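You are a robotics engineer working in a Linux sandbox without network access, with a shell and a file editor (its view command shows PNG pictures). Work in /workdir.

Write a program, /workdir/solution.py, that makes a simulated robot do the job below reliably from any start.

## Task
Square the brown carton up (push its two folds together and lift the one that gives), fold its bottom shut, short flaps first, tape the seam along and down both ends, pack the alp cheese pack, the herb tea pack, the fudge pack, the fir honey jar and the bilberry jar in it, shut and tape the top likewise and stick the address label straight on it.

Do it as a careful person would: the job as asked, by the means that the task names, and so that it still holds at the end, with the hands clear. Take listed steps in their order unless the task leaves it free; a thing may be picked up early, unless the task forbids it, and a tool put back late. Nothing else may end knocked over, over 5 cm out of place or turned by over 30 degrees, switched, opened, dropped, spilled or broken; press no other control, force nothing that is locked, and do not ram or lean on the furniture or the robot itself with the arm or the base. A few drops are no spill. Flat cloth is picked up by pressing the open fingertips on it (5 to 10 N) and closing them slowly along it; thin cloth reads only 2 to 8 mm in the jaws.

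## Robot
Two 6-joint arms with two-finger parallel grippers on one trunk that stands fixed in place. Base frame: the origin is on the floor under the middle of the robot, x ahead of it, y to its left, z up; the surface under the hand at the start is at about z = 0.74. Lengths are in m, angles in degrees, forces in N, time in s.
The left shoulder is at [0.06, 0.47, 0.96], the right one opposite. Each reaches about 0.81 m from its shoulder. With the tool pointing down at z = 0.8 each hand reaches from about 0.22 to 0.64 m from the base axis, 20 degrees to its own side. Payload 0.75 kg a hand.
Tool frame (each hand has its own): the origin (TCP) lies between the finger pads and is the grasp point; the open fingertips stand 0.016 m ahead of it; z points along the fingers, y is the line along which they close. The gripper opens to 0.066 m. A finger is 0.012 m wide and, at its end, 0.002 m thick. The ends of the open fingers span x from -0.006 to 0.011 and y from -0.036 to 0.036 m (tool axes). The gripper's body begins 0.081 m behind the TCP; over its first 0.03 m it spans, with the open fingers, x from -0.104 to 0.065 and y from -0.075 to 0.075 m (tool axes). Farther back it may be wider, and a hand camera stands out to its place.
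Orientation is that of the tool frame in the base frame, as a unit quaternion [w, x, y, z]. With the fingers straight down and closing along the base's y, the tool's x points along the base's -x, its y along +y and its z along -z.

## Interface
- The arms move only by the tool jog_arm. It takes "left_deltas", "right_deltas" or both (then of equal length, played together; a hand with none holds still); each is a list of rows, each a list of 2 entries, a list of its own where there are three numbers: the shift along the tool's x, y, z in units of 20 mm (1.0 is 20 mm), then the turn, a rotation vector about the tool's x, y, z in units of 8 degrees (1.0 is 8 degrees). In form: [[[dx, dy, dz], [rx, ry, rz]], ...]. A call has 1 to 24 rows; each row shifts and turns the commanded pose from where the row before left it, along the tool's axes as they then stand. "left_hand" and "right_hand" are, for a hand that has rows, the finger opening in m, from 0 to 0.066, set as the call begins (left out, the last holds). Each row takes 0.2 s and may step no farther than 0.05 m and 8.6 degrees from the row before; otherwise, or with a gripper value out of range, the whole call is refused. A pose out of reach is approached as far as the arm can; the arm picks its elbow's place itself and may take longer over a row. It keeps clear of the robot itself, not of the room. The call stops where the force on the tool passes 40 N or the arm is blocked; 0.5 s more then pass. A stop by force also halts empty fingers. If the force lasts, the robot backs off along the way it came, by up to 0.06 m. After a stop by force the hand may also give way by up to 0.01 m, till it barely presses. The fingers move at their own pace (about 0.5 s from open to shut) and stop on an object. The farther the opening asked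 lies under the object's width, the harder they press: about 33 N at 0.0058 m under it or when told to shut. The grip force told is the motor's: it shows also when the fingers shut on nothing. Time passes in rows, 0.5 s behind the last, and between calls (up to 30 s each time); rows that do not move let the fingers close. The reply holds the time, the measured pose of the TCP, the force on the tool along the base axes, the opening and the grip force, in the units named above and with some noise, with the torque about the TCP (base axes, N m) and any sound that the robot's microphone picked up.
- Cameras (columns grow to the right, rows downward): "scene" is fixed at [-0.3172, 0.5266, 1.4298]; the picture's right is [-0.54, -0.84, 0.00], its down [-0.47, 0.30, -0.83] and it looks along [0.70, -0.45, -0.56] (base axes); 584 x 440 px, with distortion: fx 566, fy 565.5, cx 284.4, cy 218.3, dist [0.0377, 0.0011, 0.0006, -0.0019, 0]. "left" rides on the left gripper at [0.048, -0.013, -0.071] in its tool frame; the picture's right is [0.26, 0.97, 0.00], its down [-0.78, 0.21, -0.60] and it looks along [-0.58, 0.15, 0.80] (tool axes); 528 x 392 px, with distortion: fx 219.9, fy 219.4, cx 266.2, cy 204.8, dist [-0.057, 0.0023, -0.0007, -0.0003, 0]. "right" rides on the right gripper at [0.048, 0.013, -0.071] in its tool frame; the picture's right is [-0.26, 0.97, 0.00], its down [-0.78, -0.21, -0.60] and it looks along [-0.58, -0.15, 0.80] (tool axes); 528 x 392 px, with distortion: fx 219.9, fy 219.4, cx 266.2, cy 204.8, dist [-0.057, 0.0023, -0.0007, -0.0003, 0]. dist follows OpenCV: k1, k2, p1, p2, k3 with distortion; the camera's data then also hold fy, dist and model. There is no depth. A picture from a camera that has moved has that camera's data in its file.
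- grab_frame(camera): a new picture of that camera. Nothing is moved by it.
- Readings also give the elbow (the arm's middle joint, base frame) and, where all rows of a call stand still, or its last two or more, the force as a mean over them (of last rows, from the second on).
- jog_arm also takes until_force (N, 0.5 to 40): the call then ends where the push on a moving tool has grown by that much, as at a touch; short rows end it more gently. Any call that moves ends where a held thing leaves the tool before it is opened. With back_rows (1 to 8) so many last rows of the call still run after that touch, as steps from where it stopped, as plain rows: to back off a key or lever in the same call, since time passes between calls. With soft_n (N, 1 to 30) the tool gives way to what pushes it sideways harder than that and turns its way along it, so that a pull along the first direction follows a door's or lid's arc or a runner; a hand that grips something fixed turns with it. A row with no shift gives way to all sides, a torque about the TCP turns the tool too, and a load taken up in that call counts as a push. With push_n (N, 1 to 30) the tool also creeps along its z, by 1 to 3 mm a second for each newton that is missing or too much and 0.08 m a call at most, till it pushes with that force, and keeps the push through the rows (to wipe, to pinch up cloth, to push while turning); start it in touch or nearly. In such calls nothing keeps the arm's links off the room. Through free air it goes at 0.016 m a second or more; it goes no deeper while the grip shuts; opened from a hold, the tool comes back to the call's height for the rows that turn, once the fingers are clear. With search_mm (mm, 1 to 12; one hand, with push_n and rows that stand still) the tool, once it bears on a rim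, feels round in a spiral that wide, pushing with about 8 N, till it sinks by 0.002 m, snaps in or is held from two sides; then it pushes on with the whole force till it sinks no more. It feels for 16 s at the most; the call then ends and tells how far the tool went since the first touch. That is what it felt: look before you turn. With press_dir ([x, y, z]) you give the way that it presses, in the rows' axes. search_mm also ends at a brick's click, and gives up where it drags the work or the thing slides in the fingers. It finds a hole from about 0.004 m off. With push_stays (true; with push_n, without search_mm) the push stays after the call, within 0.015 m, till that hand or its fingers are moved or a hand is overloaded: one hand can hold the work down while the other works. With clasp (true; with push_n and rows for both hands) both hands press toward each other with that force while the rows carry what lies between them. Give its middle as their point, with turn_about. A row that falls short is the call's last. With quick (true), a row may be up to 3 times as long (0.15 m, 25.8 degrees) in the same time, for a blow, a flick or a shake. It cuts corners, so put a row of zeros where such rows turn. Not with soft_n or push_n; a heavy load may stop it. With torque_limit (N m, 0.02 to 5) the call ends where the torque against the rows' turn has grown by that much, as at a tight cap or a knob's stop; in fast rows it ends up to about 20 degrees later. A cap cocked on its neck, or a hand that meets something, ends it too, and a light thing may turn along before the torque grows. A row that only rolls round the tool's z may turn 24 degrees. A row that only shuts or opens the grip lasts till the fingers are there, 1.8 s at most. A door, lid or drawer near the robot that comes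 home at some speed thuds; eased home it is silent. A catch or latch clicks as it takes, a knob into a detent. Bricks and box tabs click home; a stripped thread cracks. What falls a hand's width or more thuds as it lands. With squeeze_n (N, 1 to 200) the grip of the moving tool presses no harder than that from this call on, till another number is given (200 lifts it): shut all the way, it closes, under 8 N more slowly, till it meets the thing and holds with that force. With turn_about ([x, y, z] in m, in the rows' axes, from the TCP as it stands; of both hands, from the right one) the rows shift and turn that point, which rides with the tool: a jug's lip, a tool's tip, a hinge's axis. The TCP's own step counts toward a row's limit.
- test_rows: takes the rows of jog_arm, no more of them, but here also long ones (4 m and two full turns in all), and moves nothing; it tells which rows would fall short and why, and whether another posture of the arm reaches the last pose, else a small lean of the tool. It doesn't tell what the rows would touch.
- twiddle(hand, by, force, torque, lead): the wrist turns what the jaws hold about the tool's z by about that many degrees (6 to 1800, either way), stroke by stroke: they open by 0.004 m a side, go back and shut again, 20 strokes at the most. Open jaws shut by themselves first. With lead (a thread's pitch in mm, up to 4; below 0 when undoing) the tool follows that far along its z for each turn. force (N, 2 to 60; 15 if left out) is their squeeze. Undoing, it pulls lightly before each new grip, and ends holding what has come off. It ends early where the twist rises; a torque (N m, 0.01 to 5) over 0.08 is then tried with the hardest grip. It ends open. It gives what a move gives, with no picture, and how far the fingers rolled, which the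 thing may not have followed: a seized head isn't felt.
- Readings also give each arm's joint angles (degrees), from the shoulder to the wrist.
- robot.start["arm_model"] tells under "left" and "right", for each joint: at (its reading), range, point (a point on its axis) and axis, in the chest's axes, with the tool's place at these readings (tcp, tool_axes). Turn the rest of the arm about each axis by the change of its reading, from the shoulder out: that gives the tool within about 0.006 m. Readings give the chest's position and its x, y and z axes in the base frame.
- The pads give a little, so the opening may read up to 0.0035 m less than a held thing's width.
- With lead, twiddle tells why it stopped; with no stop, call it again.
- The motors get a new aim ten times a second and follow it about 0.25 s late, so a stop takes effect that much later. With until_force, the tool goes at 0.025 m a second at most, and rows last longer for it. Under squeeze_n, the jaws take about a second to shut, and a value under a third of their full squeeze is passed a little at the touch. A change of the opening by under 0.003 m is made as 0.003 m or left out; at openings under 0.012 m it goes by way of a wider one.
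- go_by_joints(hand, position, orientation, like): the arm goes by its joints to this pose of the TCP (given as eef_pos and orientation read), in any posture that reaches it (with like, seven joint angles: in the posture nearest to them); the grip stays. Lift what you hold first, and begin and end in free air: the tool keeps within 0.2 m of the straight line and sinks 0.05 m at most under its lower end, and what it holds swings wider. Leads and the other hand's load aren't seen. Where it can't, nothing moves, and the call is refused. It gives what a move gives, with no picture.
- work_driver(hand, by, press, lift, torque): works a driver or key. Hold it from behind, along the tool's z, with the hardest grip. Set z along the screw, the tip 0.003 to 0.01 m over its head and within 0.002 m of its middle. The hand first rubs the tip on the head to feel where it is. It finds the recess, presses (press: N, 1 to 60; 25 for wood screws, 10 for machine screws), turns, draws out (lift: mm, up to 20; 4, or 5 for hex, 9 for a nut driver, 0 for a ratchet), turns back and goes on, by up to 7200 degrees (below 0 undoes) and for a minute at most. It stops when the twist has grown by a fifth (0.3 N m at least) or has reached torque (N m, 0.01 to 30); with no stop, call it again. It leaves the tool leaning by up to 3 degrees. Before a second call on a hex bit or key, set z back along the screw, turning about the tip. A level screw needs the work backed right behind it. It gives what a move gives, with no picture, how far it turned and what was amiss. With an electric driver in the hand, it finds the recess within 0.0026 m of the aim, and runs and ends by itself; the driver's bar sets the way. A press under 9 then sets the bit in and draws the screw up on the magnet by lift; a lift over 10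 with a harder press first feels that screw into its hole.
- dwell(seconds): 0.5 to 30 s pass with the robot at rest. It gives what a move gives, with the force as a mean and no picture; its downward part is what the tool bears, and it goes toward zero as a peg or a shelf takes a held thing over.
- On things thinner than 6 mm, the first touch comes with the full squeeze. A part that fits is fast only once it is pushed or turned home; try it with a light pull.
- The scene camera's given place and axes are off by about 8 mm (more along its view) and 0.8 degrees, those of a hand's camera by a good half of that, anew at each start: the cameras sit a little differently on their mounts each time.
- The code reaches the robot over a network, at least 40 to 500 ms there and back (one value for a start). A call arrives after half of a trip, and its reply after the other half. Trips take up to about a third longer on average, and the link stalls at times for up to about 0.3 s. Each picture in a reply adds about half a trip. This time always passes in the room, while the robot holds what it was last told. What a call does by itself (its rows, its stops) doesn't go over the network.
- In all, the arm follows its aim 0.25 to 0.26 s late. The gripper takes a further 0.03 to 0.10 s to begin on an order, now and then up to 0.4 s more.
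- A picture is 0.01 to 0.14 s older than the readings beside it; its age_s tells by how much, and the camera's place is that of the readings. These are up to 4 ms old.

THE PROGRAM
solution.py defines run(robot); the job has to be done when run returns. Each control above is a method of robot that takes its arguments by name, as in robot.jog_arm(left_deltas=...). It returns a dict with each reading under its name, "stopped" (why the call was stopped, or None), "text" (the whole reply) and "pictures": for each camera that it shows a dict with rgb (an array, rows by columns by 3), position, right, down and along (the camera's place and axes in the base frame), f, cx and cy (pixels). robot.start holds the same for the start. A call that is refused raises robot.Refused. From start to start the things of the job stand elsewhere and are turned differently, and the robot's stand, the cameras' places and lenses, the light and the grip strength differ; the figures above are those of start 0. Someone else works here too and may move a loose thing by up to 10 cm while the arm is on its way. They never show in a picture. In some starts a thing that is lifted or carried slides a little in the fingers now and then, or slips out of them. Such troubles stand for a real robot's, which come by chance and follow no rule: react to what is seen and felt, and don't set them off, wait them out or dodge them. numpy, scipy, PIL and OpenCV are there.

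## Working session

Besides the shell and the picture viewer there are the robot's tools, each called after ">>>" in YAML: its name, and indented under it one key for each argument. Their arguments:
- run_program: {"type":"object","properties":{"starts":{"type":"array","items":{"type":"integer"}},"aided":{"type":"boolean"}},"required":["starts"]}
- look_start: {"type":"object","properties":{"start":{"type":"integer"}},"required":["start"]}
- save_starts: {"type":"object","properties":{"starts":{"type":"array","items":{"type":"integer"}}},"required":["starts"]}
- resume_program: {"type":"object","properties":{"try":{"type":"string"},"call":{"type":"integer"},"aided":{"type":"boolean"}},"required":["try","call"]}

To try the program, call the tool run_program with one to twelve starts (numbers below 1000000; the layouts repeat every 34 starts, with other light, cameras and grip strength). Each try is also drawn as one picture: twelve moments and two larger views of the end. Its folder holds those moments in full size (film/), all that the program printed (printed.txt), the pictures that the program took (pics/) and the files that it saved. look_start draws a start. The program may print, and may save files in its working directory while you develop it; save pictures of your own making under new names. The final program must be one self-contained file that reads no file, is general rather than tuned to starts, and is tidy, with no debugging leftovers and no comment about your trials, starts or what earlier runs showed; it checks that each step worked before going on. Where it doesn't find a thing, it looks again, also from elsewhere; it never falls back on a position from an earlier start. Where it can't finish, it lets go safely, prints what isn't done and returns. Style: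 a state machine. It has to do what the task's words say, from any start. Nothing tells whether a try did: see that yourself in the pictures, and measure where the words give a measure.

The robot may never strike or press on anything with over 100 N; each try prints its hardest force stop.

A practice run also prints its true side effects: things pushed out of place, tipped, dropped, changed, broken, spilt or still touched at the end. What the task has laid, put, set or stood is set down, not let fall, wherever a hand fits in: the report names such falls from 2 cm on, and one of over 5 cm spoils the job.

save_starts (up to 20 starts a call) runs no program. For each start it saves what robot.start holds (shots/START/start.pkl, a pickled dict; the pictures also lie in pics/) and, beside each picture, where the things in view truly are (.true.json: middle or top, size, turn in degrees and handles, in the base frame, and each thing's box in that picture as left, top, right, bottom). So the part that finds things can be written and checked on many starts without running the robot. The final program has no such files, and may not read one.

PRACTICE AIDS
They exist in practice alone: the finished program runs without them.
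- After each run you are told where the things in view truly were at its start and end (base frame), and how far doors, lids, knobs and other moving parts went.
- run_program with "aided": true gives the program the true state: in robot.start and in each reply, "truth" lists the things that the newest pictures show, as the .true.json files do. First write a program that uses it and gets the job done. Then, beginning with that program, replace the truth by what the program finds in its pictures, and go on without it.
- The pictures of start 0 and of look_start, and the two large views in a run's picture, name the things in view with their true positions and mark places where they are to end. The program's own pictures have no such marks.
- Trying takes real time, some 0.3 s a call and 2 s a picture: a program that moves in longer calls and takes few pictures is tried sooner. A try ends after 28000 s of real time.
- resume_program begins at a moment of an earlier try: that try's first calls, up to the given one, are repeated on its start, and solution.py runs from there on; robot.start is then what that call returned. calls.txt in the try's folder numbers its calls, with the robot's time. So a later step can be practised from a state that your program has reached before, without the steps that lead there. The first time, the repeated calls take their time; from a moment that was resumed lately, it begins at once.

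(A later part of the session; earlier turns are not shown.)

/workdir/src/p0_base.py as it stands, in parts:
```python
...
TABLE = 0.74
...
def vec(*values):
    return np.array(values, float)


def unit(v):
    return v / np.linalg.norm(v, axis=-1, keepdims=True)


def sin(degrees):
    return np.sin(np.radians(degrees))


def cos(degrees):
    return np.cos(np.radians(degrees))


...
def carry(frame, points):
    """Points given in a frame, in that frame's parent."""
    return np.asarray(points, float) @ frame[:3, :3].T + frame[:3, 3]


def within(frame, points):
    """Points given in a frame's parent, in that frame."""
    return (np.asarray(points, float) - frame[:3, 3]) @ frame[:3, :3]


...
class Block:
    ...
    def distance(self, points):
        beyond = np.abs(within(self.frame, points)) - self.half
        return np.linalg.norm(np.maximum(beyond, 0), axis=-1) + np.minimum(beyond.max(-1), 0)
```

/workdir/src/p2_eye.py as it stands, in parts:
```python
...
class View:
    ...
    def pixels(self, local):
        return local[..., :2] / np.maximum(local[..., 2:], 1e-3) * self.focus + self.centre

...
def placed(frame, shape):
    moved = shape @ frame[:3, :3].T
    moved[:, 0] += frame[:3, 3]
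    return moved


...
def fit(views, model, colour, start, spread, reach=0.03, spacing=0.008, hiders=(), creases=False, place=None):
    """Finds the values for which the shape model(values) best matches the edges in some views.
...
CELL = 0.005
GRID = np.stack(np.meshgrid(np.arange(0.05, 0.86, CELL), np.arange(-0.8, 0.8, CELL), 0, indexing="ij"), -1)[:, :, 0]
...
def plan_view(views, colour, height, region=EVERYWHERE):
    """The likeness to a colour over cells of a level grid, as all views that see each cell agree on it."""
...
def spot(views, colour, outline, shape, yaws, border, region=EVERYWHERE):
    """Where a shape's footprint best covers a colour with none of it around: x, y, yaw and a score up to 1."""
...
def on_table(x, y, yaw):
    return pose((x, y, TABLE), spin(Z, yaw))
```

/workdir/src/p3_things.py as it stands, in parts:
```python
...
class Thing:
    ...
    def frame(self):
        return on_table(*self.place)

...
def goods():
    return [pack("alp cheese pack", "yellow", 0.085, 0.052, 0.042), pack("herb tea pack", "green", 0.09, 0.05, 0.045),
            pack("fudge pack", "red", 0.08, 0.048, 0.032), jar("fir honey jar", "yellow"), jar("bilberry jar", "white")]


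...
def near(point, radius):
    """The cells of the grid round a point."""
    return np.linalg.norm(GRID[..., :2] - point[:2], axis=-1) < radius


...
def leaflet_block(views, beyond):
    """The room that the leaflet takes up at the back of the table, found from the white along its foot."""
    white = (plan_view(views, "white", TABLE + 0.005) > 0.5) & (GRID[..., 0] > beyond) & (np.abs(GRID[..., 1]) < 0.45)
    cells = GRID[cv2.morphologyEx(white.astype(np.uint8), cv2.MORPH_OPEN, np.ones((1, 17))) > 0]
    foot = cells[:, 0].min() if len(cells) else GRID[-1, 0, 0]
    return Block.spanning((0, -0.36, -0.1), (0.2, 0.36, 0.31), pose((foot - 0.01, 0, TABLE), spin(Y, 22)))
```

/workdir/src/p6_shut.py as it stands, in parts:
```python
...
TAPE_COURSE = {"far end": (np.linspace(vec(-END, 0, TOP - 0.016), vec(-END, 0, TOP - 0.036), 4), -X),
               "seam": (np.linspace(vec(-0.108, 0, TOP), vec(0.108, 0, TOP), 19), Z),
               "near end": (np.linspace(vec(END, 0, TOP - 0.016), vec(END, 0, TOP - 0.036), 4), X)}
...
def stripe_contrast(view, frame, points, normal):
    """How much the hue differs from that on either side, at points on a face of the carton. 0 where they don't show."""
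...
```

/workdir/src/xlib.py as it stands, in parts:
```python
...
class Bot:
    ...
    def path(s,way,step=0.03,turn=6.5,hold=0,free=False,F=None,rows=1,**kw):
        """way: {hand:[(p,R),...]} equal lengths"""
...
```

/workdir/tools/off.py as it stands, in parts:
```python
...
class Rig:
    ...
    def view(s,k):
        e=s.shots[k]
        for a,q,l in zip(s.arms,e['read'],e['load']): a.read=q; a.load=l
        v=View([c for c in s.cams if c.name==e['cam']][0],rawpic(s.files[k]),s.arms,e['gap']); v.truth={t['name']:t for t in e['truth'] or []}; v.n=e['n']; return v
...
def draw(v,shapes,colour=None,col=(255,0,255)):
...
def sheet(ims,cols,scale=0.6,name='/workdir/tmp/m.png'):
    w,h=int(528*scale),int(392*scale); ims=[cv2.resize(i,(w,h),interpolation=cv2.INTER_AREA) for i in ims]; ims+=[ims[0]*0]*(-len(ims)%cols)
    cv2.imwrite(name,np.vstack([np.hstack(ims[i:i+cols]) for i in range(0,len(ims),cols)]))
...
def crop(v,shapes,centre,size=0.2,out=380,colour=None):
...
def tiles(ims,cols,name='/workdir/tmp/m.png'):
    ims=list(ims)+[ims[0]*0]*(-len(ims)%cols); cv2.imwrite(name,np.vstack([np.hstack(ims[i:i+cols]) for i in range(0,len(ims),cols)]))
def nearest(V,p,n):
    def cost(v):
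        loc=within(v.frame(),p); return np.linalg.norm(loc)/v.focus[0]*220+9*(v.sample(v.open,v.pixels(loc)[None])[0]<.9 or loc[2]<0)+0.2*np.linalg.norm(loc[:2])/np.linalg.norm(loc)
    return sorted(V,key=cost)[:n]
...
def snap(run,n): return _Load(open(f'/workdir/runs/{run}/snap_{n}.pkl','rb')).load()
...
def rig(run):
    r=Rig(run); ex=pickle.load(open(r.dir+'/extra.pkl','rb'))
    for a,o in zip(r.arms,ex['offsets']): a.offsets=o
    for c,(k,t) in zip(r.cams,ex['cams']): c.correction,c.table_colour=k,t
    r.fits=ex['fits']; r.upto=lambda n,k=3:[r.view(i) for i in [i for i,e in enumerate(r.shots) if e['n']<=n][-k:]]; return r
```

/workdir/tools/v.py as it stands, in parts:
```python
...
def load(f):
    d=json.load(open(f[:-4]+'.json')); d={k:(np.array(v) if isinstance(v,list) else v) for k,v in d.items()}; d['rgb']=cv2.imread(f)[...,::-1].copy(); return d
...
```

```bash
cd /workdir; cat > tmp/h1.py <<'E'
import glob,pickle,numpy as np,os
from scipy.spatial.transform import Rotation as R
np.set_printoptions(precision=3,suppress=True,linewidth=250)
for d in sorted(glob.glob('runs/0[3-7]*_start*')):
    if not os.path.exists(d+'/log.pkl'): continue
    L=pickle.load(open(d+'/log.pkl','rb')); rows=[]
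    for e in L:
        T={t['name'][13:]:t for t in e.get('truth') or [] if t['name'].startswith('brown carton')}
        w=(T.get('left wall') or T.get('right wall') or {}).get('now'); c=T.get('')
        if w is not None and c: rows.append((e,w,c))
    k=next((i for i,r in enumerate(rows) if r[1]>12 and i and rows[i-1][1]<12),None)
    if k is None: continue
    e=rows[k-1][0]; w,x,y,z=e['left']['quat']; M=R.from_quat([x,y,z,w]).as_matrix(); tip=np.array(e['left']['pos'])+0.016*M[:,2]
    c=rows[k-1][2]; a=np.radians(c['yaw']+90); loc=(tip-c['centre'])@np.array([[np.cos(a),-np.sin(a),0],[np.sin(a),np.cos(a),0],[0,0,1]])
    print(d[5:],'F',[int(np.linalg.norm(r[0]['left']['F'])) for r in rows[k-3:k+2]],'w',[int(r[1]) for r in rows[k-2:k+11]],'tilt',[r[2].get('tilt') for r in rows[k+2:k+11]],'lean',int(np.degrees(np.arccos(-M[2,2]))))
E
python3 tmp/h1.py | cut -c1-200
```

```text
051_start7 F [14, 18, 16, 12, 10] w [5, 9, 18, 28, 41, 55, 61] tilt [0, 0, 0] lean 18
052_start7 F [13, 21, 16, 15, 12] w [4, 8, 18, 28, 38, 52, 62, 71, 81, 81, 78, 78, 135] tilt [0, 1, 1, 2, 2, 2, 0, 0, 0] lean 18
053_start19 F [] w [] tilt [0, 0, 0, 0, 0, 0, 0, 0, 0] lean 46
054_start19 F [9, 11, 18, 14, 11] w [3, 3, 12, 28, 41, 54, 65, 76, 86, 84, 82, 82, 82] tilt [0, 1, 2, 2, 2, 2, 0, 0, 0] lean 27
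054_start4 F [18, 17, 21, 20, 12] w [5, 5, 14, 30, 42, 55, 66, 76, 86, 85, 83, 83, 135] tilt [0, 1, 2, 2, 3, 2, 0, 0, 0] lean 26
055_start4 F [17, 19, 24, 18, 15] w [4, 5, 14, 30, 42, 55, 66, 77, 86, 86, 84, 84, 135] tilt [0, 1, 2, 3, 3, 2, 0, 0, 0] lean 26
056_start19 F [16, 15, 20, 15, 13] w [2, 3, 14, 29, 41, 54, 66, 77, 87, 85, 83, 83, 135] tilt [0, 1, 2, 2, 2, 2, 0, 0, 0] lean 27
056_start4 F [11, 15, 22, 16, 12] w [4, 4, 15, 30, 42, 55, 66, 78, 86, 86, 83, 83, 135] tilt [0, 1, 2, 3, 3, 3, 0, 0, 0] lean 26
057_start19 F [9, 10, 16, 12, 9] w [3, 4, 13, 28, 41, 53, 65, 75, 85, 83, 81, 81, 81] tilt [0, 1, 2, 2, 2, 2, 0, 0, 0] lean 36
057_start8 F [15, 15, 21, 15, 12] w [5, 5, 15, 31, 43, 55, 66, 75, 86, 84, 84, 84, 135] tilt [0, 0, 1, 1, 1, 0, 0, 0, 0] lean 34
058_start19 F [10, 10, 15, 13, 8] w [3, 4, 14, 29, 41, 54, 65, 75, 85, 83, 82, 81, 81] tilt [0, 1, 1, 2, 2, 2, 0, 0, 0] lean 36
058_start4 F [20, 21, 27, 17, 14] w [4, 4, 14, 30, 42, 55, 67, 79, 87, 86, 84, 84, 135] tilt [0, 1, 2, 3, 3, 2, 0, 0, 0] lean 26
058_start8 F [16, 18, 22, 16, 13] w [2, 2, 16, 30, 42, 54, 65, 75, 84, 84, 84, 84, 135] tilt [0, 0, 1, 1, 0, 0, 0, 0, 0] lean 34
070_start0 F [18, 17, 23, 18, 9] w [5, 6, 16, 31, 43, 55, 67, 77, 88, 88, 82, 25, 25] tilt [0, 0, 2, 3, 4, 3, 12, 13, 13] lean 33
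070_start14 F [10, 11, 17, 15, 8] w [2, 3, 14, 29, 41, 53, 65, 75, 84, 83, 81, 81, 81] tilt [0, 1, 2, 2, 2, 2, 0, 0, 0] lean 34
070_start19 F [9, 10, 14, 11, 5] w [2, 5, 14, 29, 41, 53, 64, 73, 82, 80, 80, 80, 80] tilt [0, 0, 0, 1, 0, 0, 0, 0, 0] lean 36
070_start20 F [13, 11, 18, 14, 8] w [2, 5, 16, 31, 42, 54, 64, 74, 83, 81, 77, 23, 23] tilt [0, 1, 2, 2, 2, 2, 10, 0, 0] lean 36
070_start8 F [16, 14, 19, 13, 10] w [5, 5, 15, 31, 42, 54, 66, 75, 85, 84, 84, 84, 135] tilt [0, 0, 1, 1, 1, 0, 0, 0, 0] lean 34
```

```bash
cd /workdir; cut -c1-170 runs/070_start3/printed.txt | head -20; cat > tmp/h2.py <<'E'
exec(open('/workdir/tools/off.py').read())
r=rig('070_start3'); V=[r.view(k) for k in range(23)]
for n,t in r.truth.items():
    if 'carton' not in n: print(n,t.get('centre'),t.get('yaw'))
ims=[]
for name in ('fir honey jar','alp cheese pack'):
    p=vec(*r.truth[name]['centre'])
    for v in nearest(V,p,2): ims+= [crop(v,[],p,0.12,300),crop(v,[],p,0.12,300,'yellow')]
tiles(ims,4)
E
python3 tmp/h2.py
```

```text
[0 0s] survey
[36 49s] thing fir honey jar False False ([0.596, 0.253, 0.764], 78.0)
[36 49s] thing fir honey jar False False ([0.596, 0.253, 0.764], 78.0)
While trying to find the things on the table: the fir honey jar was not found.
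[36 49s] TROUBLE [('survey', 1209)]
[40 67s] survey
[77 121s] thing fir honey jar False False ([0.596, 0.253, 0.764], 78.0)
[77 121s] thing fir honey jar False False ([0.596, 0.253, 0.764], 78.0)
While trying to find the things on the table: the fir honey jar was not found.
[77 121s] TROUBLE [('survey', 1209)]
[81 139s] survey
[118 193s] thing fir honey jar False False ([0.596, 0.253, 0.764], 78.0)
[118 193s] thing fir honey jar False False ([0.596, 0.253, 0.764], 78.0)
While trying to find the things on the table: the fir honey jar was not found.
[118 193s] TROUBLE [('survey', 1209)]
[122 210s] survey
[159 264s] thing alp cheese pack False False ([0.333, 0.167, 0.761], 174.0)
[159 264s] thing alp cheese pack False False ([0.333, 0.167, 0.761], 174.0)
While trying to find the things on the table: the alp cheese pack was not found.
[159 264s] TROUBLE [('survey', 1209)]
alp cheese pack [0.333, 0.167, 0.761] 174.0
herb tea pack [0.388, 0.36, 0.762] 97.0
fudge pack [0.648, 0.151, 0.756] 177.0
fir honey jar [0.596, 0.253, 0.764] 78.0
bilberry jar [0.526, 0.28, 0.764] 0.0
address label [0.443, -0.55, 0.815] -90.0
red tape gun [0.482, -0.393, 0.769] 5.0
label feeder [0.469, -0.55, 0.777] -90.0
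```

View /workdir/tmp/m.png

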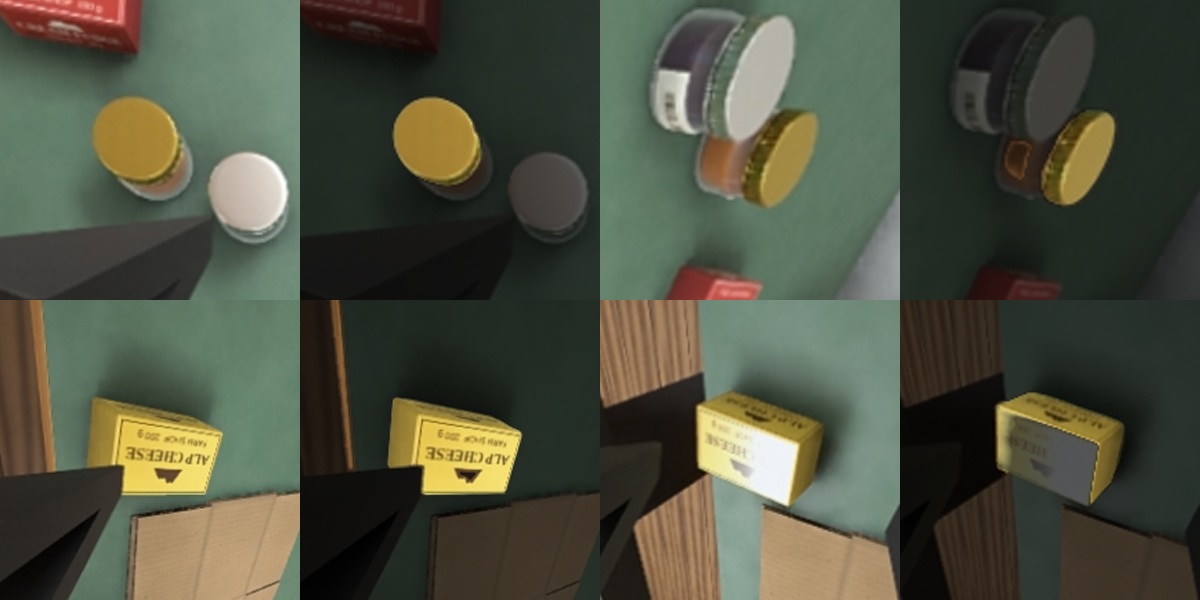

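```bash
cd /workdir; cat > tmp/h3.py <<'E'
exec(open('/workdir/tools/off.py').read())
r=rig('070_start3'); V=[r.view(k) for k in range(23)]
j=snap('070_start3',40)
for a,b in zip(r.arms,j.arms): a.offsets=b.offsets
for c in r.cams: c.correction,c.table_colour=j.cameras[c.name].correction,j.cameras[c.name].table_colour
print(j.flat,j.edge,[(t.name,t.place,t.last) for t in j.loose])
lf=leaflet_block(V,j.flat[0]+0.1); print(lf.frame[:3,3], lf.distance(vec(0.596,0.253,TABLE)))
c=goods()[0]
reg=(GRID[...,0]>j.edge)
for k in range(3):
    g=spot(V,c.colour,c.outline,c.face,c.yaws,0.015,reg); res=fit(V,lambda v: placed(on_table(*v),c.shape),c.outline,g[:3],(0.015,0.015,15),0.012,0.005); print(g,res.values,res.support); reg=reg&~near(g,0.04)
ims=[cv2.resize((plan_view(V,col,TABLE+h)*255).astype(np.uint8)[::-1,::-1],None,fx=2,fy=2) for col,h in (('yellow',.042),('anything',.042),('white',.005),('table',0))]
tiles(ims,2)
E
python3 tmp/h3.py
```

```text
[ 0.474 -0.102 -0.169] 0.2749999999999999 [('alp cheese pack', array([  0.589,   0.263, -40.786]), (np.float64(0.5787140130996704), np.float64(0.3562281722933644))), ('herb tea pack', array([  0.394,   0.361, -80.641]), (np.float64(0.49408838152885437), np.float64(0.6822709163346613))), ('fudge pack', array([ 0.656,  0.151, -2.925]), (np.float64(0.521781325340271), np.float64(0.842391304347826)))]
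[0.892 0.    0.8  ] 0.15205815214895288
[  0.595   0.255 -40.      0.579] [  0.589   0.263 -40.786] 0.3562281722933644
[  0.595  -0.42  -30.      0.387] [  0.596  -0.422 -34.603] 0.21837088388214904
[  0.485  -0.41  -60.      0.327] [  0.488  -0.407 -59.367] 0.11315417256011315
```

View /workdir/tmp/m.png

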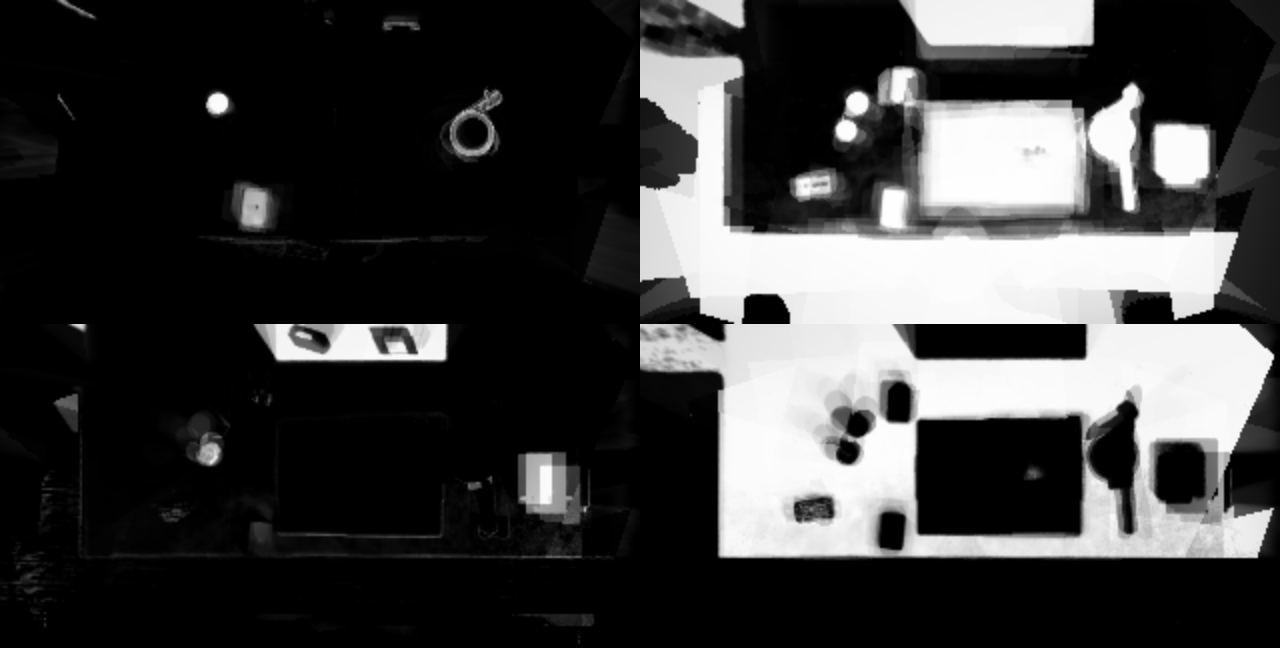

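```bash
cd /workdir; cat >> tmp/h3.py <<'E'
reg=(GRID[...,0]>j.edge)&(GRID[...,1]>-0.1)
for k in range(3):
    g=spot(V,c.colour,c.outline,c.face,c.yaws,0.015,reg); res=fit(V,lambda v: placed(on_table(*v),c.shape),c.outline,g[:3],(0.015,0.015,15),0.012,0.005); print(g,res.values,res.support); reg=reg&~near(g,0.04)
res=fit(V,lambda v: placed(on_table(*v),c.shape),c.outline,(0.338,0.167,-6),(0.015,0.015,15),0.012,0.005); print(res)
p=vec(0.338,0.167,0.77)
tiles([crop(v,[placed(on_table(*res.values),c.shape)],p,0.1,250,col) for col in (None,'anything','yellow') for v in nearest(V,p,5)],5)
E
python3 tmp/h3.py | tail -5
```

```text
[  0.485  -0.41  -60.      0.327] [  0.488  -0.407 -59.367] 0.11315417256011315
[  0.595   0.255 -40.      0.579] [  0.589   0.263 -40.786] 0.3562281722933644
[ 0.31   0.16  80.     0.326] [ 0.32   0.152 84.418] 0.25997045790251105
[  0.83    0.6   -90.      0.309] [  0.835   0.616 -88.138] 0.2878228782287823
Fit(values=array([ 0.339,  0.168, -5.745]), spread=array([0.001, 0.001, 0.185]), support=np.float64(0.7775377969762419), marks=np.int64(2768))
```

View /workdir/tmp/m.png

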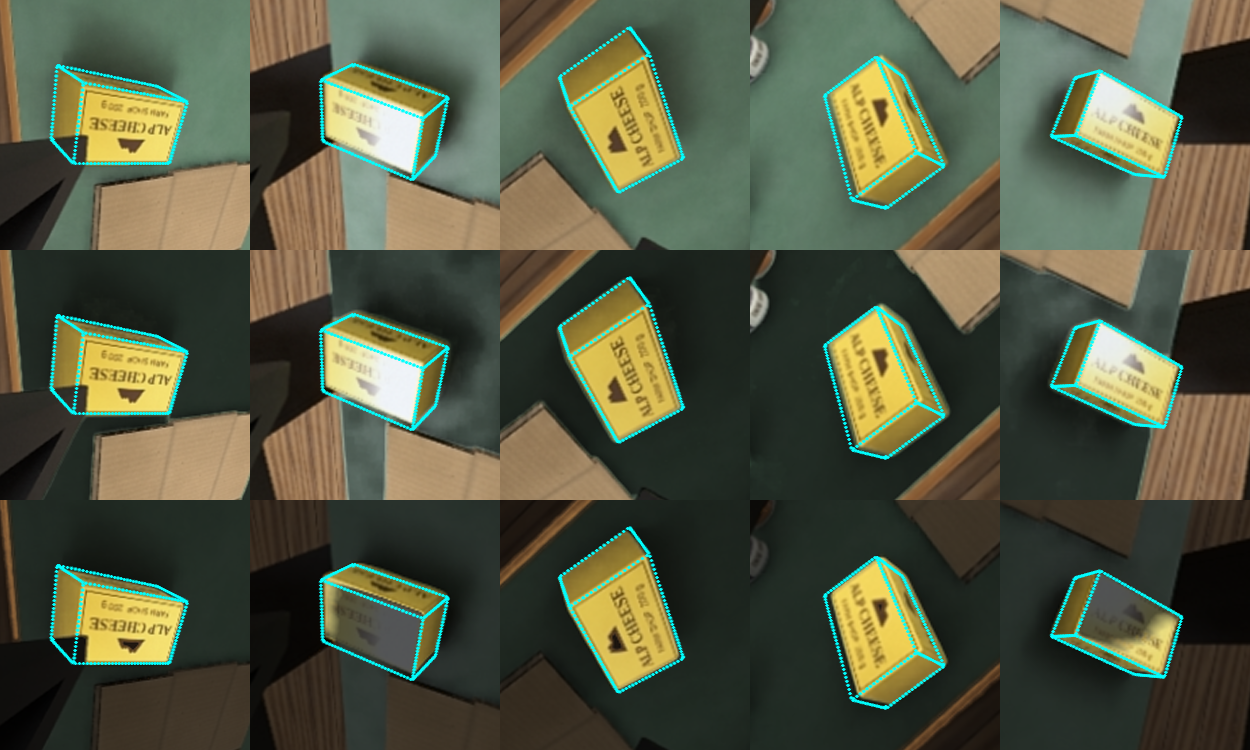

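```bash
cd /workdir; cat > tmp/h3.py <<'E'
exec(open('/workdir/tools/off.py').read())
r=rig('070_start3'); V=[r.view(k) for k in range(23)]
j=snap('070_start3',40)
for a,b in zip(r.arms,j.arms): a.offsets=b.offsets
for c in r.cams: c.correction,c.table_colour=j.cameras[c.name].correction,j.cameras[c.name].table_colour
t,s=(plan_view(V,col,TABLE+.042) for col in ('yellow','anything'))
i,k=int((0.338-0.05)/CELL),int((0.167+0.8)/CELL)
for m in t,s: print((m[i-14:i+15:2,k-12:k+13:2]*9.9).astype(int))
E
python3 tmp/h3.py
```

```text
[[0 0 0 0 0 0 0 0 0 0 0 0 0]
 [0 0 0 0 0 0 0 0 0 0 0 0 0]
 [0 0 0 1 1 2 2 3 2 1 0 0 0]
 [0 1 1 2 5 6 5 5 5 2 0 0 0]
 [0 1 1 4 7 7 7 6 6 4 0 0 0]
 [0 1 2 5 6 7 7 6 7 3 1 0 0]
 [1 2 3 6 6 6 6 7 7 2 2 1 0]
 [1 2 3 6 6 5 6 6 7 2 2 1 0]
 [1 2 3 6 7 5 6 6 6 2 2 2 0]
 [1 2 3 6 7 7 7 6 6 2 2 2 0]
 [1 1 3 6 7 7 6 6 6 2 2 1 0]
 [0 0 1 5 6 6 6 6 5 3 2 1 0]
 [0 0 1 2 4 4 5 5 2 3 2 0 0]
 [0 0 0 0 0 1 1 2 2 2 2 0 0]
 [0 0 0 0 0 0 0 0 0 0 0 0 0]]
[[6 6 6 6 6 6 6 7 6 6 6 6 6]
 [3 4 4 5 5 6 5 4 3 3 3 3 3]
 [4 5 5 6 7 7 6 7 6 6 4 4 4]
 [2 3 3 7 9 9 9 9 9 6 3 3 3]
 [2 3 3 6 9 9 9 9 9 8 3 2 2]
 [3 3 4 7 9 9 9 9 9 7 2 1 1]
 [3 3 4 7 9 9 9 9 9 6 2 1 0]
 [3 3 5 7 9 9 9 9 9 5 2 2 0]
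 [3 3 5 7 9 9 9 9 9 5 2 2 0]
 [4 4 5 7 9 9 9 9 9 4 2 2 0]
 [4 4 5 8 9 9 9 9 9 4 2 3 0]
 [3 4 4 8 9 9 9 9 9 3 3 2 0]
 [3 3 4 5 5 6 6 7 6 3 2 1 0]
 [3 3 2 2 2 3 3 3 3 3 2 0 0]
 [3 3 2 2 1 1 1 1 1 1 1 0 0]]
```

```bash
cd /workdir; grep -n '' runs/070_start8/printed.txt | awk -F: '$1>=1' | cut -d: -f2- | sed -n '/stand_up/,/TROUBLE/p' | cut -c1-175 | head -90
```

```text
[105 168s] stand_up
[111 179s] confirm carton [0.003 -0.001] 0.81 356
[125 204s] box [0.345 -0.047 0.882] az 156 sh 88 [1 1 1 -1] sup 0.75 | true [0.35 -0.045 0.881] az 156 up -1.00 bW92 lW88 rW88
[125 204s] fold_short_flaps
[129 206s] box [0.345 -0.046 0.882] az 156 sh 88 [1 1 0 -1] sup 0.77 | true [0.35 -0.045 0.881] az 156 up -1.00 bW92 lW88 rW88
[129 206s] dict_values([(-0.025, 0.1, -0.2, 135), (-0.025, 0.1, 0.55, 315)]) 3.95
[134 215s] confirm carton [-0 -0] 0.74 324
[139 227s] held [0.35 -0.044 0.881] az 156 up -1.00 bW92 lB146 lW88 rB134 rW88 [array([1., 2., -1]), array([-3., 4., 7])]
[145 234s] box [0.347 -0.045 0.882] az 156 sh 88 [85 -0 79 -0] sup 0.84 | true [0.349 -0.045 0.881] az 156 up -1.00 bW92 lB82 lW88 rB76 rW88
[145 234s] short flaps [78 -0.113 76 -0.138]
[145 234s] dict_values([(0, 0.1, 0.05, 135), (0, 0.1, 0.05, 270)]) 5.14
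[149 240s] confirm carton [-0.001 0 ] 0.66 234
[152 249s] held [0.349 -0.045 0.881] az 156 up -1.00 bW92 lB148 lW88 rB149 rW88 [array([2., 1., -1]), array([-3., 3., 1])]
[158 255s] box [0.346 -0.045 0.882] az 156 sh 88 [92 -0 95 0] sup 0.87 | true [0.349 -0.044 0.881] az 155 up -1.00 bW92 lB93 lW88 rB93 rW88
[158 255s] short flaps [88 -0.382 90 0.142]
[158 255s] tuck
[162 257s] box [0.346 -0.045 0.882] az 155 sh 88 [92 0 95 0] sup 0.87 | true [0.349 -0.044 0.881] az 155 up -1.00 bW92 lB93 lW88 rB93 rW88
[162 257s] fold_long_flaps
[166 259s] box [0.346 -0.045 0.882] az 155 sh 88 [92 -1 95 0] sup 0.86 | true [0.349 -0.044 0.881] az 155 up -1.00 bW92 lB93 lW88 rB93 rW88
[166 259s] dict_values([(0, 0.65, 0.3, 135), (0, 0.1, -0.2, 315)]) 0.93
[170 266s] confirm carton [-0.001 -0.001] 0.9 385
[175 278s] held [0.346 -0.044 0.881] az 156 up -1.00 bB90 bW89 fB90 fT3 lB90 lW91 rB90 [array([1., 2., 2]), array([1., -2., -0])]
[181 284s] box [0.341 -0.045 0.882] az 156 sh 91 [90 51 90 51] sup 0.83 | true [0.345 -0.042 0.881] az 156 up -1.00 bB50 bW89 fB50 lB88 lW91 rB88 rW91
[181 284s] place_for_taping
[185 286s] box [0.341 -0.045 0.882] az 156 sh 92 [89 51 90 51] sup 0.87 | true [0.345 -0.042 0.881] az 156 up -1.00 bB50 bW89 fB50 lB88 lW91 rB88 rW91
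[185 286s] taping costs 0.0 0.0
[185 286s] fetch_gun
[188 290s] thing tape gun [0.601 -0.527 -13.042] [0.7 0.86] ([0.469, -0.441, 0.769], -13.0)
[193 298s] confirm tape gun [-0.001 -0 ] 0.64 765
[200 315s] tape
[207 324s] box [0.341 -0.045 0.882] az 156 sh 92 [89 51 90 51] sup 0.88 | true [0.346 -0.043 0.881] az 156 up -1.00 bB50 bW89 fB50 lB88 lW91 rB88 rW91
[207 324s] gun [49.476 0.002 -0.006 0 0 -0.001 0.259 -0.028 0.338] 0.6 447 true [-181 -2 -5] own [-179 -5 -14] box [346 -42 881] 156 50 F [2 4 -6] [5 -5 -5]
[212 332s] [-0.148 -0.058 -3 ] true [-149 6 -56] own [-147 1 -63] box [346 -41 881] 156 90 F [-6 -6 -3] [-1 1 16]
[215 336s] [-0.136 -0.042 -3 ] true [-136 5 -40] own [-120 1 -41] box [346 -40 882] 156 90 F [-8 -4 -5] [1 -0 17] rip
[217 338s] [-0.136 -0.008 0 ] true [-136 4 -8] own [-117 -1 -9] box [346 -40 882] 156 90 F [-6 -1 -7] [1 -0 18] rip
[219 339s] [-0.136 -0.002 0 ] true [-137 3 -1] own [-116 -2 -1] box [346 -40 882] 156 90 F [-1 6 -8] [-0 -1 18]
[221 340s] [-0.136 0 0 ] true [-137 3 2] own [-116 -1 1] box [346 -40 882] 156 90 F [-1 3 -7] [0 0 17]
[223 341s] [-0.136 0.003 0 ] true [-135 2 6] own [-115 -2 4] box [346 -40 882] 156 90 F [-1 4 -5] [-3 0 16] rip
[225 342s] [-0.136 0.006 0 ] true [-129 4 10] own [-110 -3 8] box [346 -40 881] 156 90 F [0 5 -6] [-1 1 14]
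[227 343s] [-0.136 0.008 0 ] true [-126 4 14] own [-107 -3 12] box [346 -40 881] 156 90 F [0 3 -5] [-3 1 16]
[229 344s] [-0.132 0.01 0 ] true [-96 3 18] own [-95 -2 13] box [346 -40 881] 156 90 F [-4 -7 -1] [-1 -0 14]
[231 347s] [-0.075 0.012 6 ] true [-79 12 16] own [-77 7 12] box [346 -40 881] 156 90 F [-3 -6 8] [-1 -0 16] rip
[233 349s] [-0.04 0.012 8 ] true [-47 11 17] own [-47 4 11] box [346 -40 881] 156 90 F [-2 -5 9] [-1 -0 15] rip
[241 372s] [0.02 0.012 20 ] true [9 7 16] own [11 1 11] box [346 -41 881] 156 90 F [-2 1 8] [-3 0 14] rip, rip, rip
[243 376s] [0.07 0.012 34 ] true [54 2 15] own [62 -3 5] box [346 -41 881] 156 90 F [-3 5 0] [-3 1 13] rip, rip
[245 381s] [0.115 0.012 54 ] true [107 -2 13] own [110 -6 2] box [346 -41 881] 156 90 F [-5 5 -0] [-1 0 12] rip, rip, rip
[247 382s] [0.12 0.012 58 ] true [113 -2 13] own [116 -6 2] box [346 -41 881] 156 90 F [-4 4 -1] [-2 1 12]
[249 383s] [0.124 0.012 58 ] true [116 -2 13] own [119 -6 2] box [346 -40 881] 156 90 F [-4 5 -1] [-2 1 13]
[251 384s] [0.128 0.012 58 ] true [120 -3 13] own [123 -7 2] box [346 -40 881] 156 90 F [-5 5 -2] [-2 1 12]
[253 385s] [0.132 0.012 58 ] true [123 -2 13] own [127 -6 1] box [346 -40 881] 156 90 F [-5 5 -2] [-2 1 13]
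[255 386s] [0.136 0.012 58 ] true [141 -0 -4] own [137 -5 -4] box [346 -40 881] 156 90 F [-4 5 -5] [-1 1 13]
[257 387s] [0.14 0.012 58 ] true [144 -1 -7] own [141 -4 -10] box [346 -40 881] 156 90 F [-6 5 -5] [-2 1 12]
[259 390s] [0.136 -0.012 63 ] true [139 -1 -19] own [125 -7 -4] box [346 -40 881] 157 90 F [8 -2 -1] [-4 1 11] rip
[261 391s] [0.136 -0.025 63 ] true [139 0 -27] own [125 -8 -14] box [347 -40 881] 157 90 F [9 -0 -3] [-4 0 11]
[263 393s] [0.136 -0.04 63 ] true [139 -2 -42] own [124 -9 -29] box [348 -40 881] 157 90 F [10 -0 -1] [-4 -0 10] rip
[265 395s] [0.136 -0.054 63 ] true [139 -5 -55] own [124 -11 -42] box [348 -40 881] 157 90 F [10 -1 -2] [-4 1 9]
[267 396s] [0.148 -0.054 63 ] true [148 -8 -61] own [133 -16 -47] box [348 -40 881] 157 90 F [-5 5 -3] [-2 -1 11]
[269 400s] [0.176 -0.01 40 ] true [186 -0 -23] own [167 -7 -16] box [348 -40 881] 157 90 F [1 0 -7] [-2 -0 10]
[271 404s] [0.126 0.08 20 ] true [146 -6 74] own [127 -8 74] box [348 -40 881] 157 90 F [1 -0 -7] [-1 -1 10] snap
[272 406s] return_gun
[278 426s] check_tape
[282 430s] box [0.342 -0.037 0.882] az 157 sh 91 [90 88 90 89] sup 0.83 | true [0.346 -0.035 0.881] az 157 up -1.00 bB90 bW89 fB90 lB90 lW91 rB90 rW91
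[282 430s] far end [0 0 0 0]
While trying to check the tape: there is not enough tape on the far end.
[282 430s] TROUBLE [('check_tape', 1870)]
```

```bash
cd /workdir; cat > tmp/h4.py <<'E'
exec(open('/workdir/tools/off.py').read())
r=rig('070_start8'); V=r.upto(282,3); j=snap('070_start8',278)
f=[x for x in r.fits if x['n']==282][-1]['frame']
ims=[]
for v in V:
    im=draw(v,[]); 
    for name,(pts,nrm) in TAPE_COURSE.items():
        for u in v.pixels(within(v.frame(),carry(f,pts[:,None]+vec(-0.042,-0.011,0.011,0.042)[:,None]*Y))).reshape(-1,2): cv2.circle(im,(int(u[0]),int(u[1])),1,(255,0,255),-1)
        print(v.camera.name,name,(unit(v.frame()[:3,3]-carry(f,pts[0]))@f[:3,:3]@nrm).round(2),(stripe_contrast(v,f,pts,nrm)*100).round())
    ims.append(im)
sheet(ims,3,0.85)
E
python3 tmp/h4.py
```

```text
left far end -0.7 [0. 0. 0. 0.]
left seam 0.5 [59. 60. 62. 61. 63. 65. 65. 66. 68. 69. 69. 69. 68. 64. 62. 58. 51. 43. 30.]
left near end 0.16 [0. 0. 0. 0.]
right far end 0.23 [0. 0. 0. 0.]
right seam 0.53 [52. 43. 28. 11.  8. 12. 20. 29. 32. 31. 28. 22. 17. 13. 10.  5.  7.  6. 14.]
right near end -0.72 [0. 0. 0. 0.]
scene far end -0.68 [0. 0. 0. 0.]
scene seam 0.7 [49. 48. 49. 48. 50. 51. 52. 53. 55. 57. 56. 58. 59. 59. 61. 61. 61. 63. 64.]
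scene near end 0.5 [73. 71. 71. 71.]
```

View /workdir/tmp/m.png

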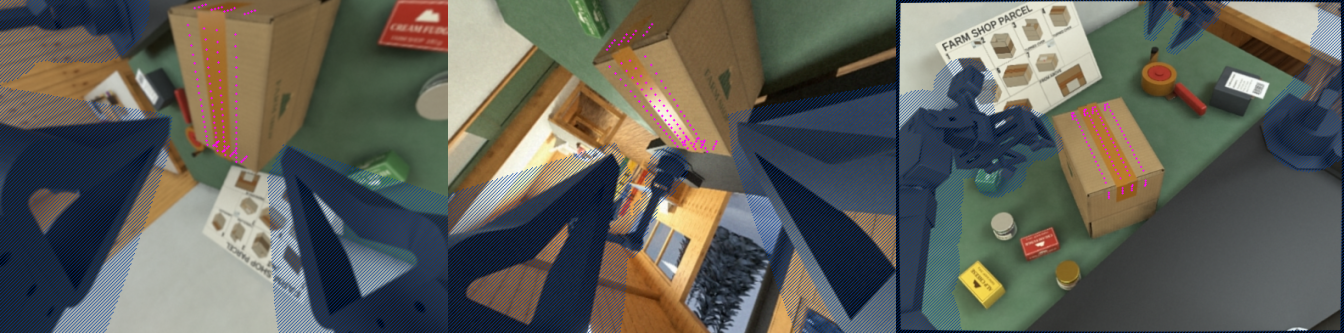

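```bash
cd /workdir; sed -n '/stand_up/,/round_edge/p' runs/070_start14/printed.txt | cut -c1-165 | grep -v confirm | head -75
```

```text
[92 161s] stand_up
[110 199s] box [0.324 0.004 0.882] az 155 sh 88 [2 1 2 1] sup 0.67 | true [0.327 0.006 0.881] az 156 up -1.00 bW92 lW88 rW88
[110 199s] fold_short_flaps
[114 202s] box [0.324 0.004 0.882] az 155 sh 88 [2 1 2 1] sup 0.68 | true [0.327 0.006 0.881] az 156 up -1.00 bW92 lW88 rW88
[114 202s] dict_values([(-0.025, 0.1, -0.2, 135), (-0.025, 0.1, 0.55, 315)]) 3.98
[122 223s] held [0.326 0.008 0.881] az 155 up -1.00 bW92 lB144 lW88 rB140 rW88 [array([1., 3., 1]), array([-3., 5., 1])]
[128 230s] box [0.322 0.002 0.882] az 155 sh 87 [83 1 82 1] sup 0.73 | true [0.325 0.007 0.881] az 155 up -1.00 bW92 lB82 lW88 rB79
[128 230s] short flaps [78 1.445 78 0.976]
[128 230s] dict_values([(0, 0.1, 0.3, 135), (0, -0.1, 0.05, 225)]) 5.52
[139 255s] held [0.326 0.009 0.881] az 154 up -1.00 bW92 lB147 lW88 rB143 rW88 [array([3., 2., 1]), array([-2., 4., 9])]
[145 263s] box [0.321 0.006 0.882] az 154 sh 88 [89 2 88 -0] sup 0.70 | true [0.325 0.009 0.881] az 154 up -1.00 bW92 lB87 lW88 rB84 rW88
[145 263s] short flaps [84 1.535 82 -0.31 ]
While trying to fold the short flaps: the short flaps don't stay down.
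[145 263s] TROUBLE [('fold_short_flaps', 1802)]
[150 274s] fold_short_flaps
[154 277s] box [0.321 0.006 0.882] az 154 sh 88 [84 1 80 -0] sup 0.72 | true [0.325 0.009 0.881] az 154 up -1.00 bW92 lB87 lW88 rB84 rW88
[154 277s] dict_values([(0, 0.35, 0.05, 90), (0, -0.1, 0.05, 315)]) 3.55
[163 296s] held [0.326 0.009 0.881] az 155 up -1.00 bW92 lB143 lW88 rB136 rW88 [array([1., 0., 3]), array([-2., 3., 5])]
[169 303s] box [0.324 0.005 0.882] az 154 sh 88 [87 0 87 2] sup 0.82 | true [0.326 0.008 0.881] az 154 up -1.00 bW92 lB87 lW88 rB84 rW88
[169 303s] short flaps [82 0.088 84 1.62 ]
[169 303s] dict_values([(0, 0.1, 0.05, 135), (0, 0.1, 0.3, 225)]) 5.72
[177 323s] held [0.321 -0.003 0.882] az 153 up -1.00 bW89 fB22 lB146 lW91 rB85 rW91 [array([5., -1., 2]), array([-17., 24., 43])]
[183 329s] box [0.321 -0.002 0.882] az 154 sh 91 [90 10 86 -0] sup 0.77 | true [0.325 -0.001 0.881] az 154 up -1.00 bW89 fB9 lB88 lW91 rB84 rW91
[183 329s] short flaps [86 10.086 80 -0.302]
While trying to fold the short flaps: the short flaps don't stay down.
[183 329s] TROUBLE [('fold_short_flaps', 1802)]
[187 339s] fold_short_flaps
[191 342s] box [0.322 -0.003 0.882] az 154 sh 91 [89 9 81 0] sup 0.72 | true [0.325 -0.001 0.881] az 154 up -1.00 bW89 fB9 lB88 lW91 rB84 rW91
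[191 342s] dict_values([(0, 0.1, 0.05, 135), (0, 0.1, 0.05, 315)]) 3.49
[198 357s] held [0.327 -0.001 0.881] az 154 up -1.00 bW89 fB9 lB144 lW91 rB144 rW91 [array([2., 2., 1]), array([-3., -0., -2])]
[205 368s] box [0.324 -0.004 0.882] az 154 sh 91 [90 10 89 -0] sup 0.69 | true [0.327 -0.001 0.881] az 154 up -1.00 bW90 fB9 fT4 lB88 lW90 rB86 rW90
[205 368s] short flaps [86 9.643 84 -0.083]
[205 368s] tuck
[209 371s] box [0.324 -0.004 0.882] az 154 sh 91 [83 10 88 -0] sup 0.69 | true [0.327 -0.001 0.881] az 154 up -1.00 bW90 fB9 fT4 lB88 lW90 rB86 rW90
[209 371s] fold_long_flaps
[213 373s] box [0.324 -0.003 0.882] az 154 sh 91 [81 10 88 0] sup 0.69 | true [0.327 -0.001 0.881] az 154 up -1.00 bW90 fB9 fT4 lB88 lW90 rB86 rW90
[213 373s] dict_values([(0, 0.65, -0.2, 135), (0, 0.1, 0.05, 135)]) 1.06
[223 398s] held [0.32 -0.061 0.88 ] az 139 up -1.00 bB3 bW89 fB30 fT13 lB88 lW91 rB87 [array([5., 7., -8]), array([-3., -7., -17])]
[229 404s] box [0.326 -0.004 0.882] az 149 sh 91 [90 53 90 58] sup 0.08 | true [0.323 -0.061 0.881] az 141 up -1.00 bB3 bW90 fB30 fT4 lB88 lW90 rB86 rW90
[229 404s] box [0.32 -0.064 0.882] az 141 sh 90 [90 52 90 56] sup 0.48 | true [0.323 -0.061 0.881] az 141 up -1.00 bB3 bW90 fB30 fT4 lB88 lW90 rB86 rW90
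[229 404s] box [0.32 -0.064 0.882] az 140 sh 90 [90 50 90 56] sup 0.47 | true [0.323 -0.061 0.881] az 141 up -1.00 bB3 bW90 fB30 fT4 lB88 lW90 rB86 rW90
[229 404s] place_for_taping
[233 408s] box [0.319 -0.061 0.882] az 140 sh 89 [90 46 89 54] sup 0.49 | true [0.323 -0.061 0.881] az 141 up -1.00 bB3 bW90 fB30 lB88 lW90 rB86 rW90
[233 408s] box [0.319 -0.062 0.882] az 140 sh 89 [90 48 89 54] sup 0.48 | true [0.323 -0.061 0.881] az 141 up -1.00 bB3 bW90 fB30 lB88 lW90 rB86 rW90
[233 408s] box [0.319 -0.062 0.882] az 141 sh 90 [90 31 89 54] sup 0.60 | true [0.323 -0.061 0.881] az 141 up -1.00 bB3 bW90 fB30 lB88 lW90 rB86 rW90
[233 408s] taping costs 8.74 0.0
[233 408s] dict_values([(35, 0, 0), (35, 0, 0)]) 0.36
While trying to place the carton for taping: the carton has been moved.
[237 416s] TROUBLE [('place_for_taping', 2066), ('lead_clasped', 2045), ('approach', 1301)]
[241 424s] place_for_taping
[245 429s] box [0.326 -0.061 0.882] az 142 sh 87 [90 33 89 53] sup 0.11 | true [0.363 -0.035 0.881] az 146 up -1.00 bB50 bT2 bW92 fB30 lB88 lW88 rB89 rW88
[245 429s] box [0.361 -0.038 0.882] az 146 sh 88 [90 31 89 52] sup 0.70 | true [0.363 -0.035 0.881] az 146 up -1.00 bB50 bT2 bW92 fB30 lB88 lW88 rB89 rW88
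[245 429s] taping costs 1.23 0.0
[245 429s] dict_values([(35, 0, 180), (35, 0, 0)]) 0.18
[253 444s] slack -0.0001 [0.364 -0.04 0.881] az 147 up -1.00 bB50 bW92 fB30 lB88 lW88 rB89 rW88
[260 453s] box [0.331 -0.003 0.882] az 155 sh 88 [90 30 90 53] sup 0.61 | true [0.333 -0.001 0.881] az 156 up -1.00 bB50 bT3 bW92 fB30 lB88 lW88 rB89 rW88
[260 453s] box [0.331 -0.003 0.882] az 155 sh 88 [90 30 90 53] sup 0.61 | true [0.333 -0.001 0.881] az 156 up -1.00 bB50 bT3 bW92 fB30 lB88 lW88 rB89 rW88
[260 453s] box [0.331 -0.003 0.882] az 155 sh 88 [90 29 90 53] sup 0.61 | true [0.333 -0.001 0.881] az 156 up -1.00 bB50 bT3 bW92 fB30 lB88 lW88 rB89 rW88
[260 453s] fetch_gun
[263 460s] thing tape gun [0.579 -0.264 5.142] [0.74 0.77] ([0.432, -0.219, 0.769], 6.0)
[272 483s] tape
[279 495s] box [0.331 -0.005 0.882] az 156 sh 88 [90 31 90 52] sup 0.76 | true [0.333 -0.001 0.881] az 156 up -1.00 bB50 bT3 bW92 fB30 lB88 lW88 rB89 rW88
[279 495s] gun [50.309 0.001 -0.002 0 0.001 -0 -0.018 -0.06 0.469] 0.74 339 true [-177 -14 -3] own [-174 -7 -8] box [333 -1 881] 155 30 F [1 3 -4] [-5 2 2]
[284 506s] [-0.148 -0.058 -3 ] true [-156 1 -64] own [-147 -1 -68] box [326 -6 881] 159 28 F [-3 -5 -5] [-1 -0 15]
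[287 510s] [-0.136 -0.042 -3 ] true [-138 1 -39] own [-114 4 -41] box [325 -7 881] 158 28 F [-7 -3 -5] [0 1 17]
[289 512s] [-0.136 -0.008 0 ] true [-136 -5 -1] own [-113 -1 -2] box [324 -7 881] 158 28 F [-2 4 -8] [1 1 18]
[291 514s] [-0.136 -0.002 0 ] true [-130 -7 11] own [-108 -4 9] box [324 -7 881] 158 28 F [1 6 -8] [-0 0 15]
[293 515s] [-0.136 0 0 ] true [-126 -7 14] own [-105 -3 12] box [324 -7 881] 157 28 F [-0 3 -5] [-1 1 16]
[295 516s] [-0.136 0.003 0 ] true [-106 -4 18] own [-96 -2 14] box [324 -7 881] 157 28 F [3 4 -9] [-1 0 16]
[297 519s] [-0.075 0.012 6 ] true [-87 7 15] own [-76 10 12] box [324 -7 881] 157 28 F [-3 -7 7] [-0 1 15]
[299 522s] [-0.04 0.012 8 ] true [-53 1 16] own [-45 5 11] box [324 -7 881] 157 28 F [-2 -5 6] [0 1 16]
[305 536s] [0.02 0.012 20 ] true [-0 -4 16] own [10 1 10] box [324 -7 881] 158 28 F [-2 5 3] [0 -0 9]
[307 541s] [0.07 0.012 34 ] true [51 -7 15] own [64 -2 7] box [324 -7 881] 158 28 F [-3 4 2] [-1 -1 11]
[309 546s] [0.115 0.012 54 ] true [100 -7 14] own [112 -2 3] box [324 -7 881] 158 28 F [-6 6 -1] [0 -1 10]
[311 548s] [0.12 0.012 58 ] true [105 -8 15] own [117 -4 2] box [324 -7 881] 158 28 F [-7 6 -4] [0 -0 10]
```

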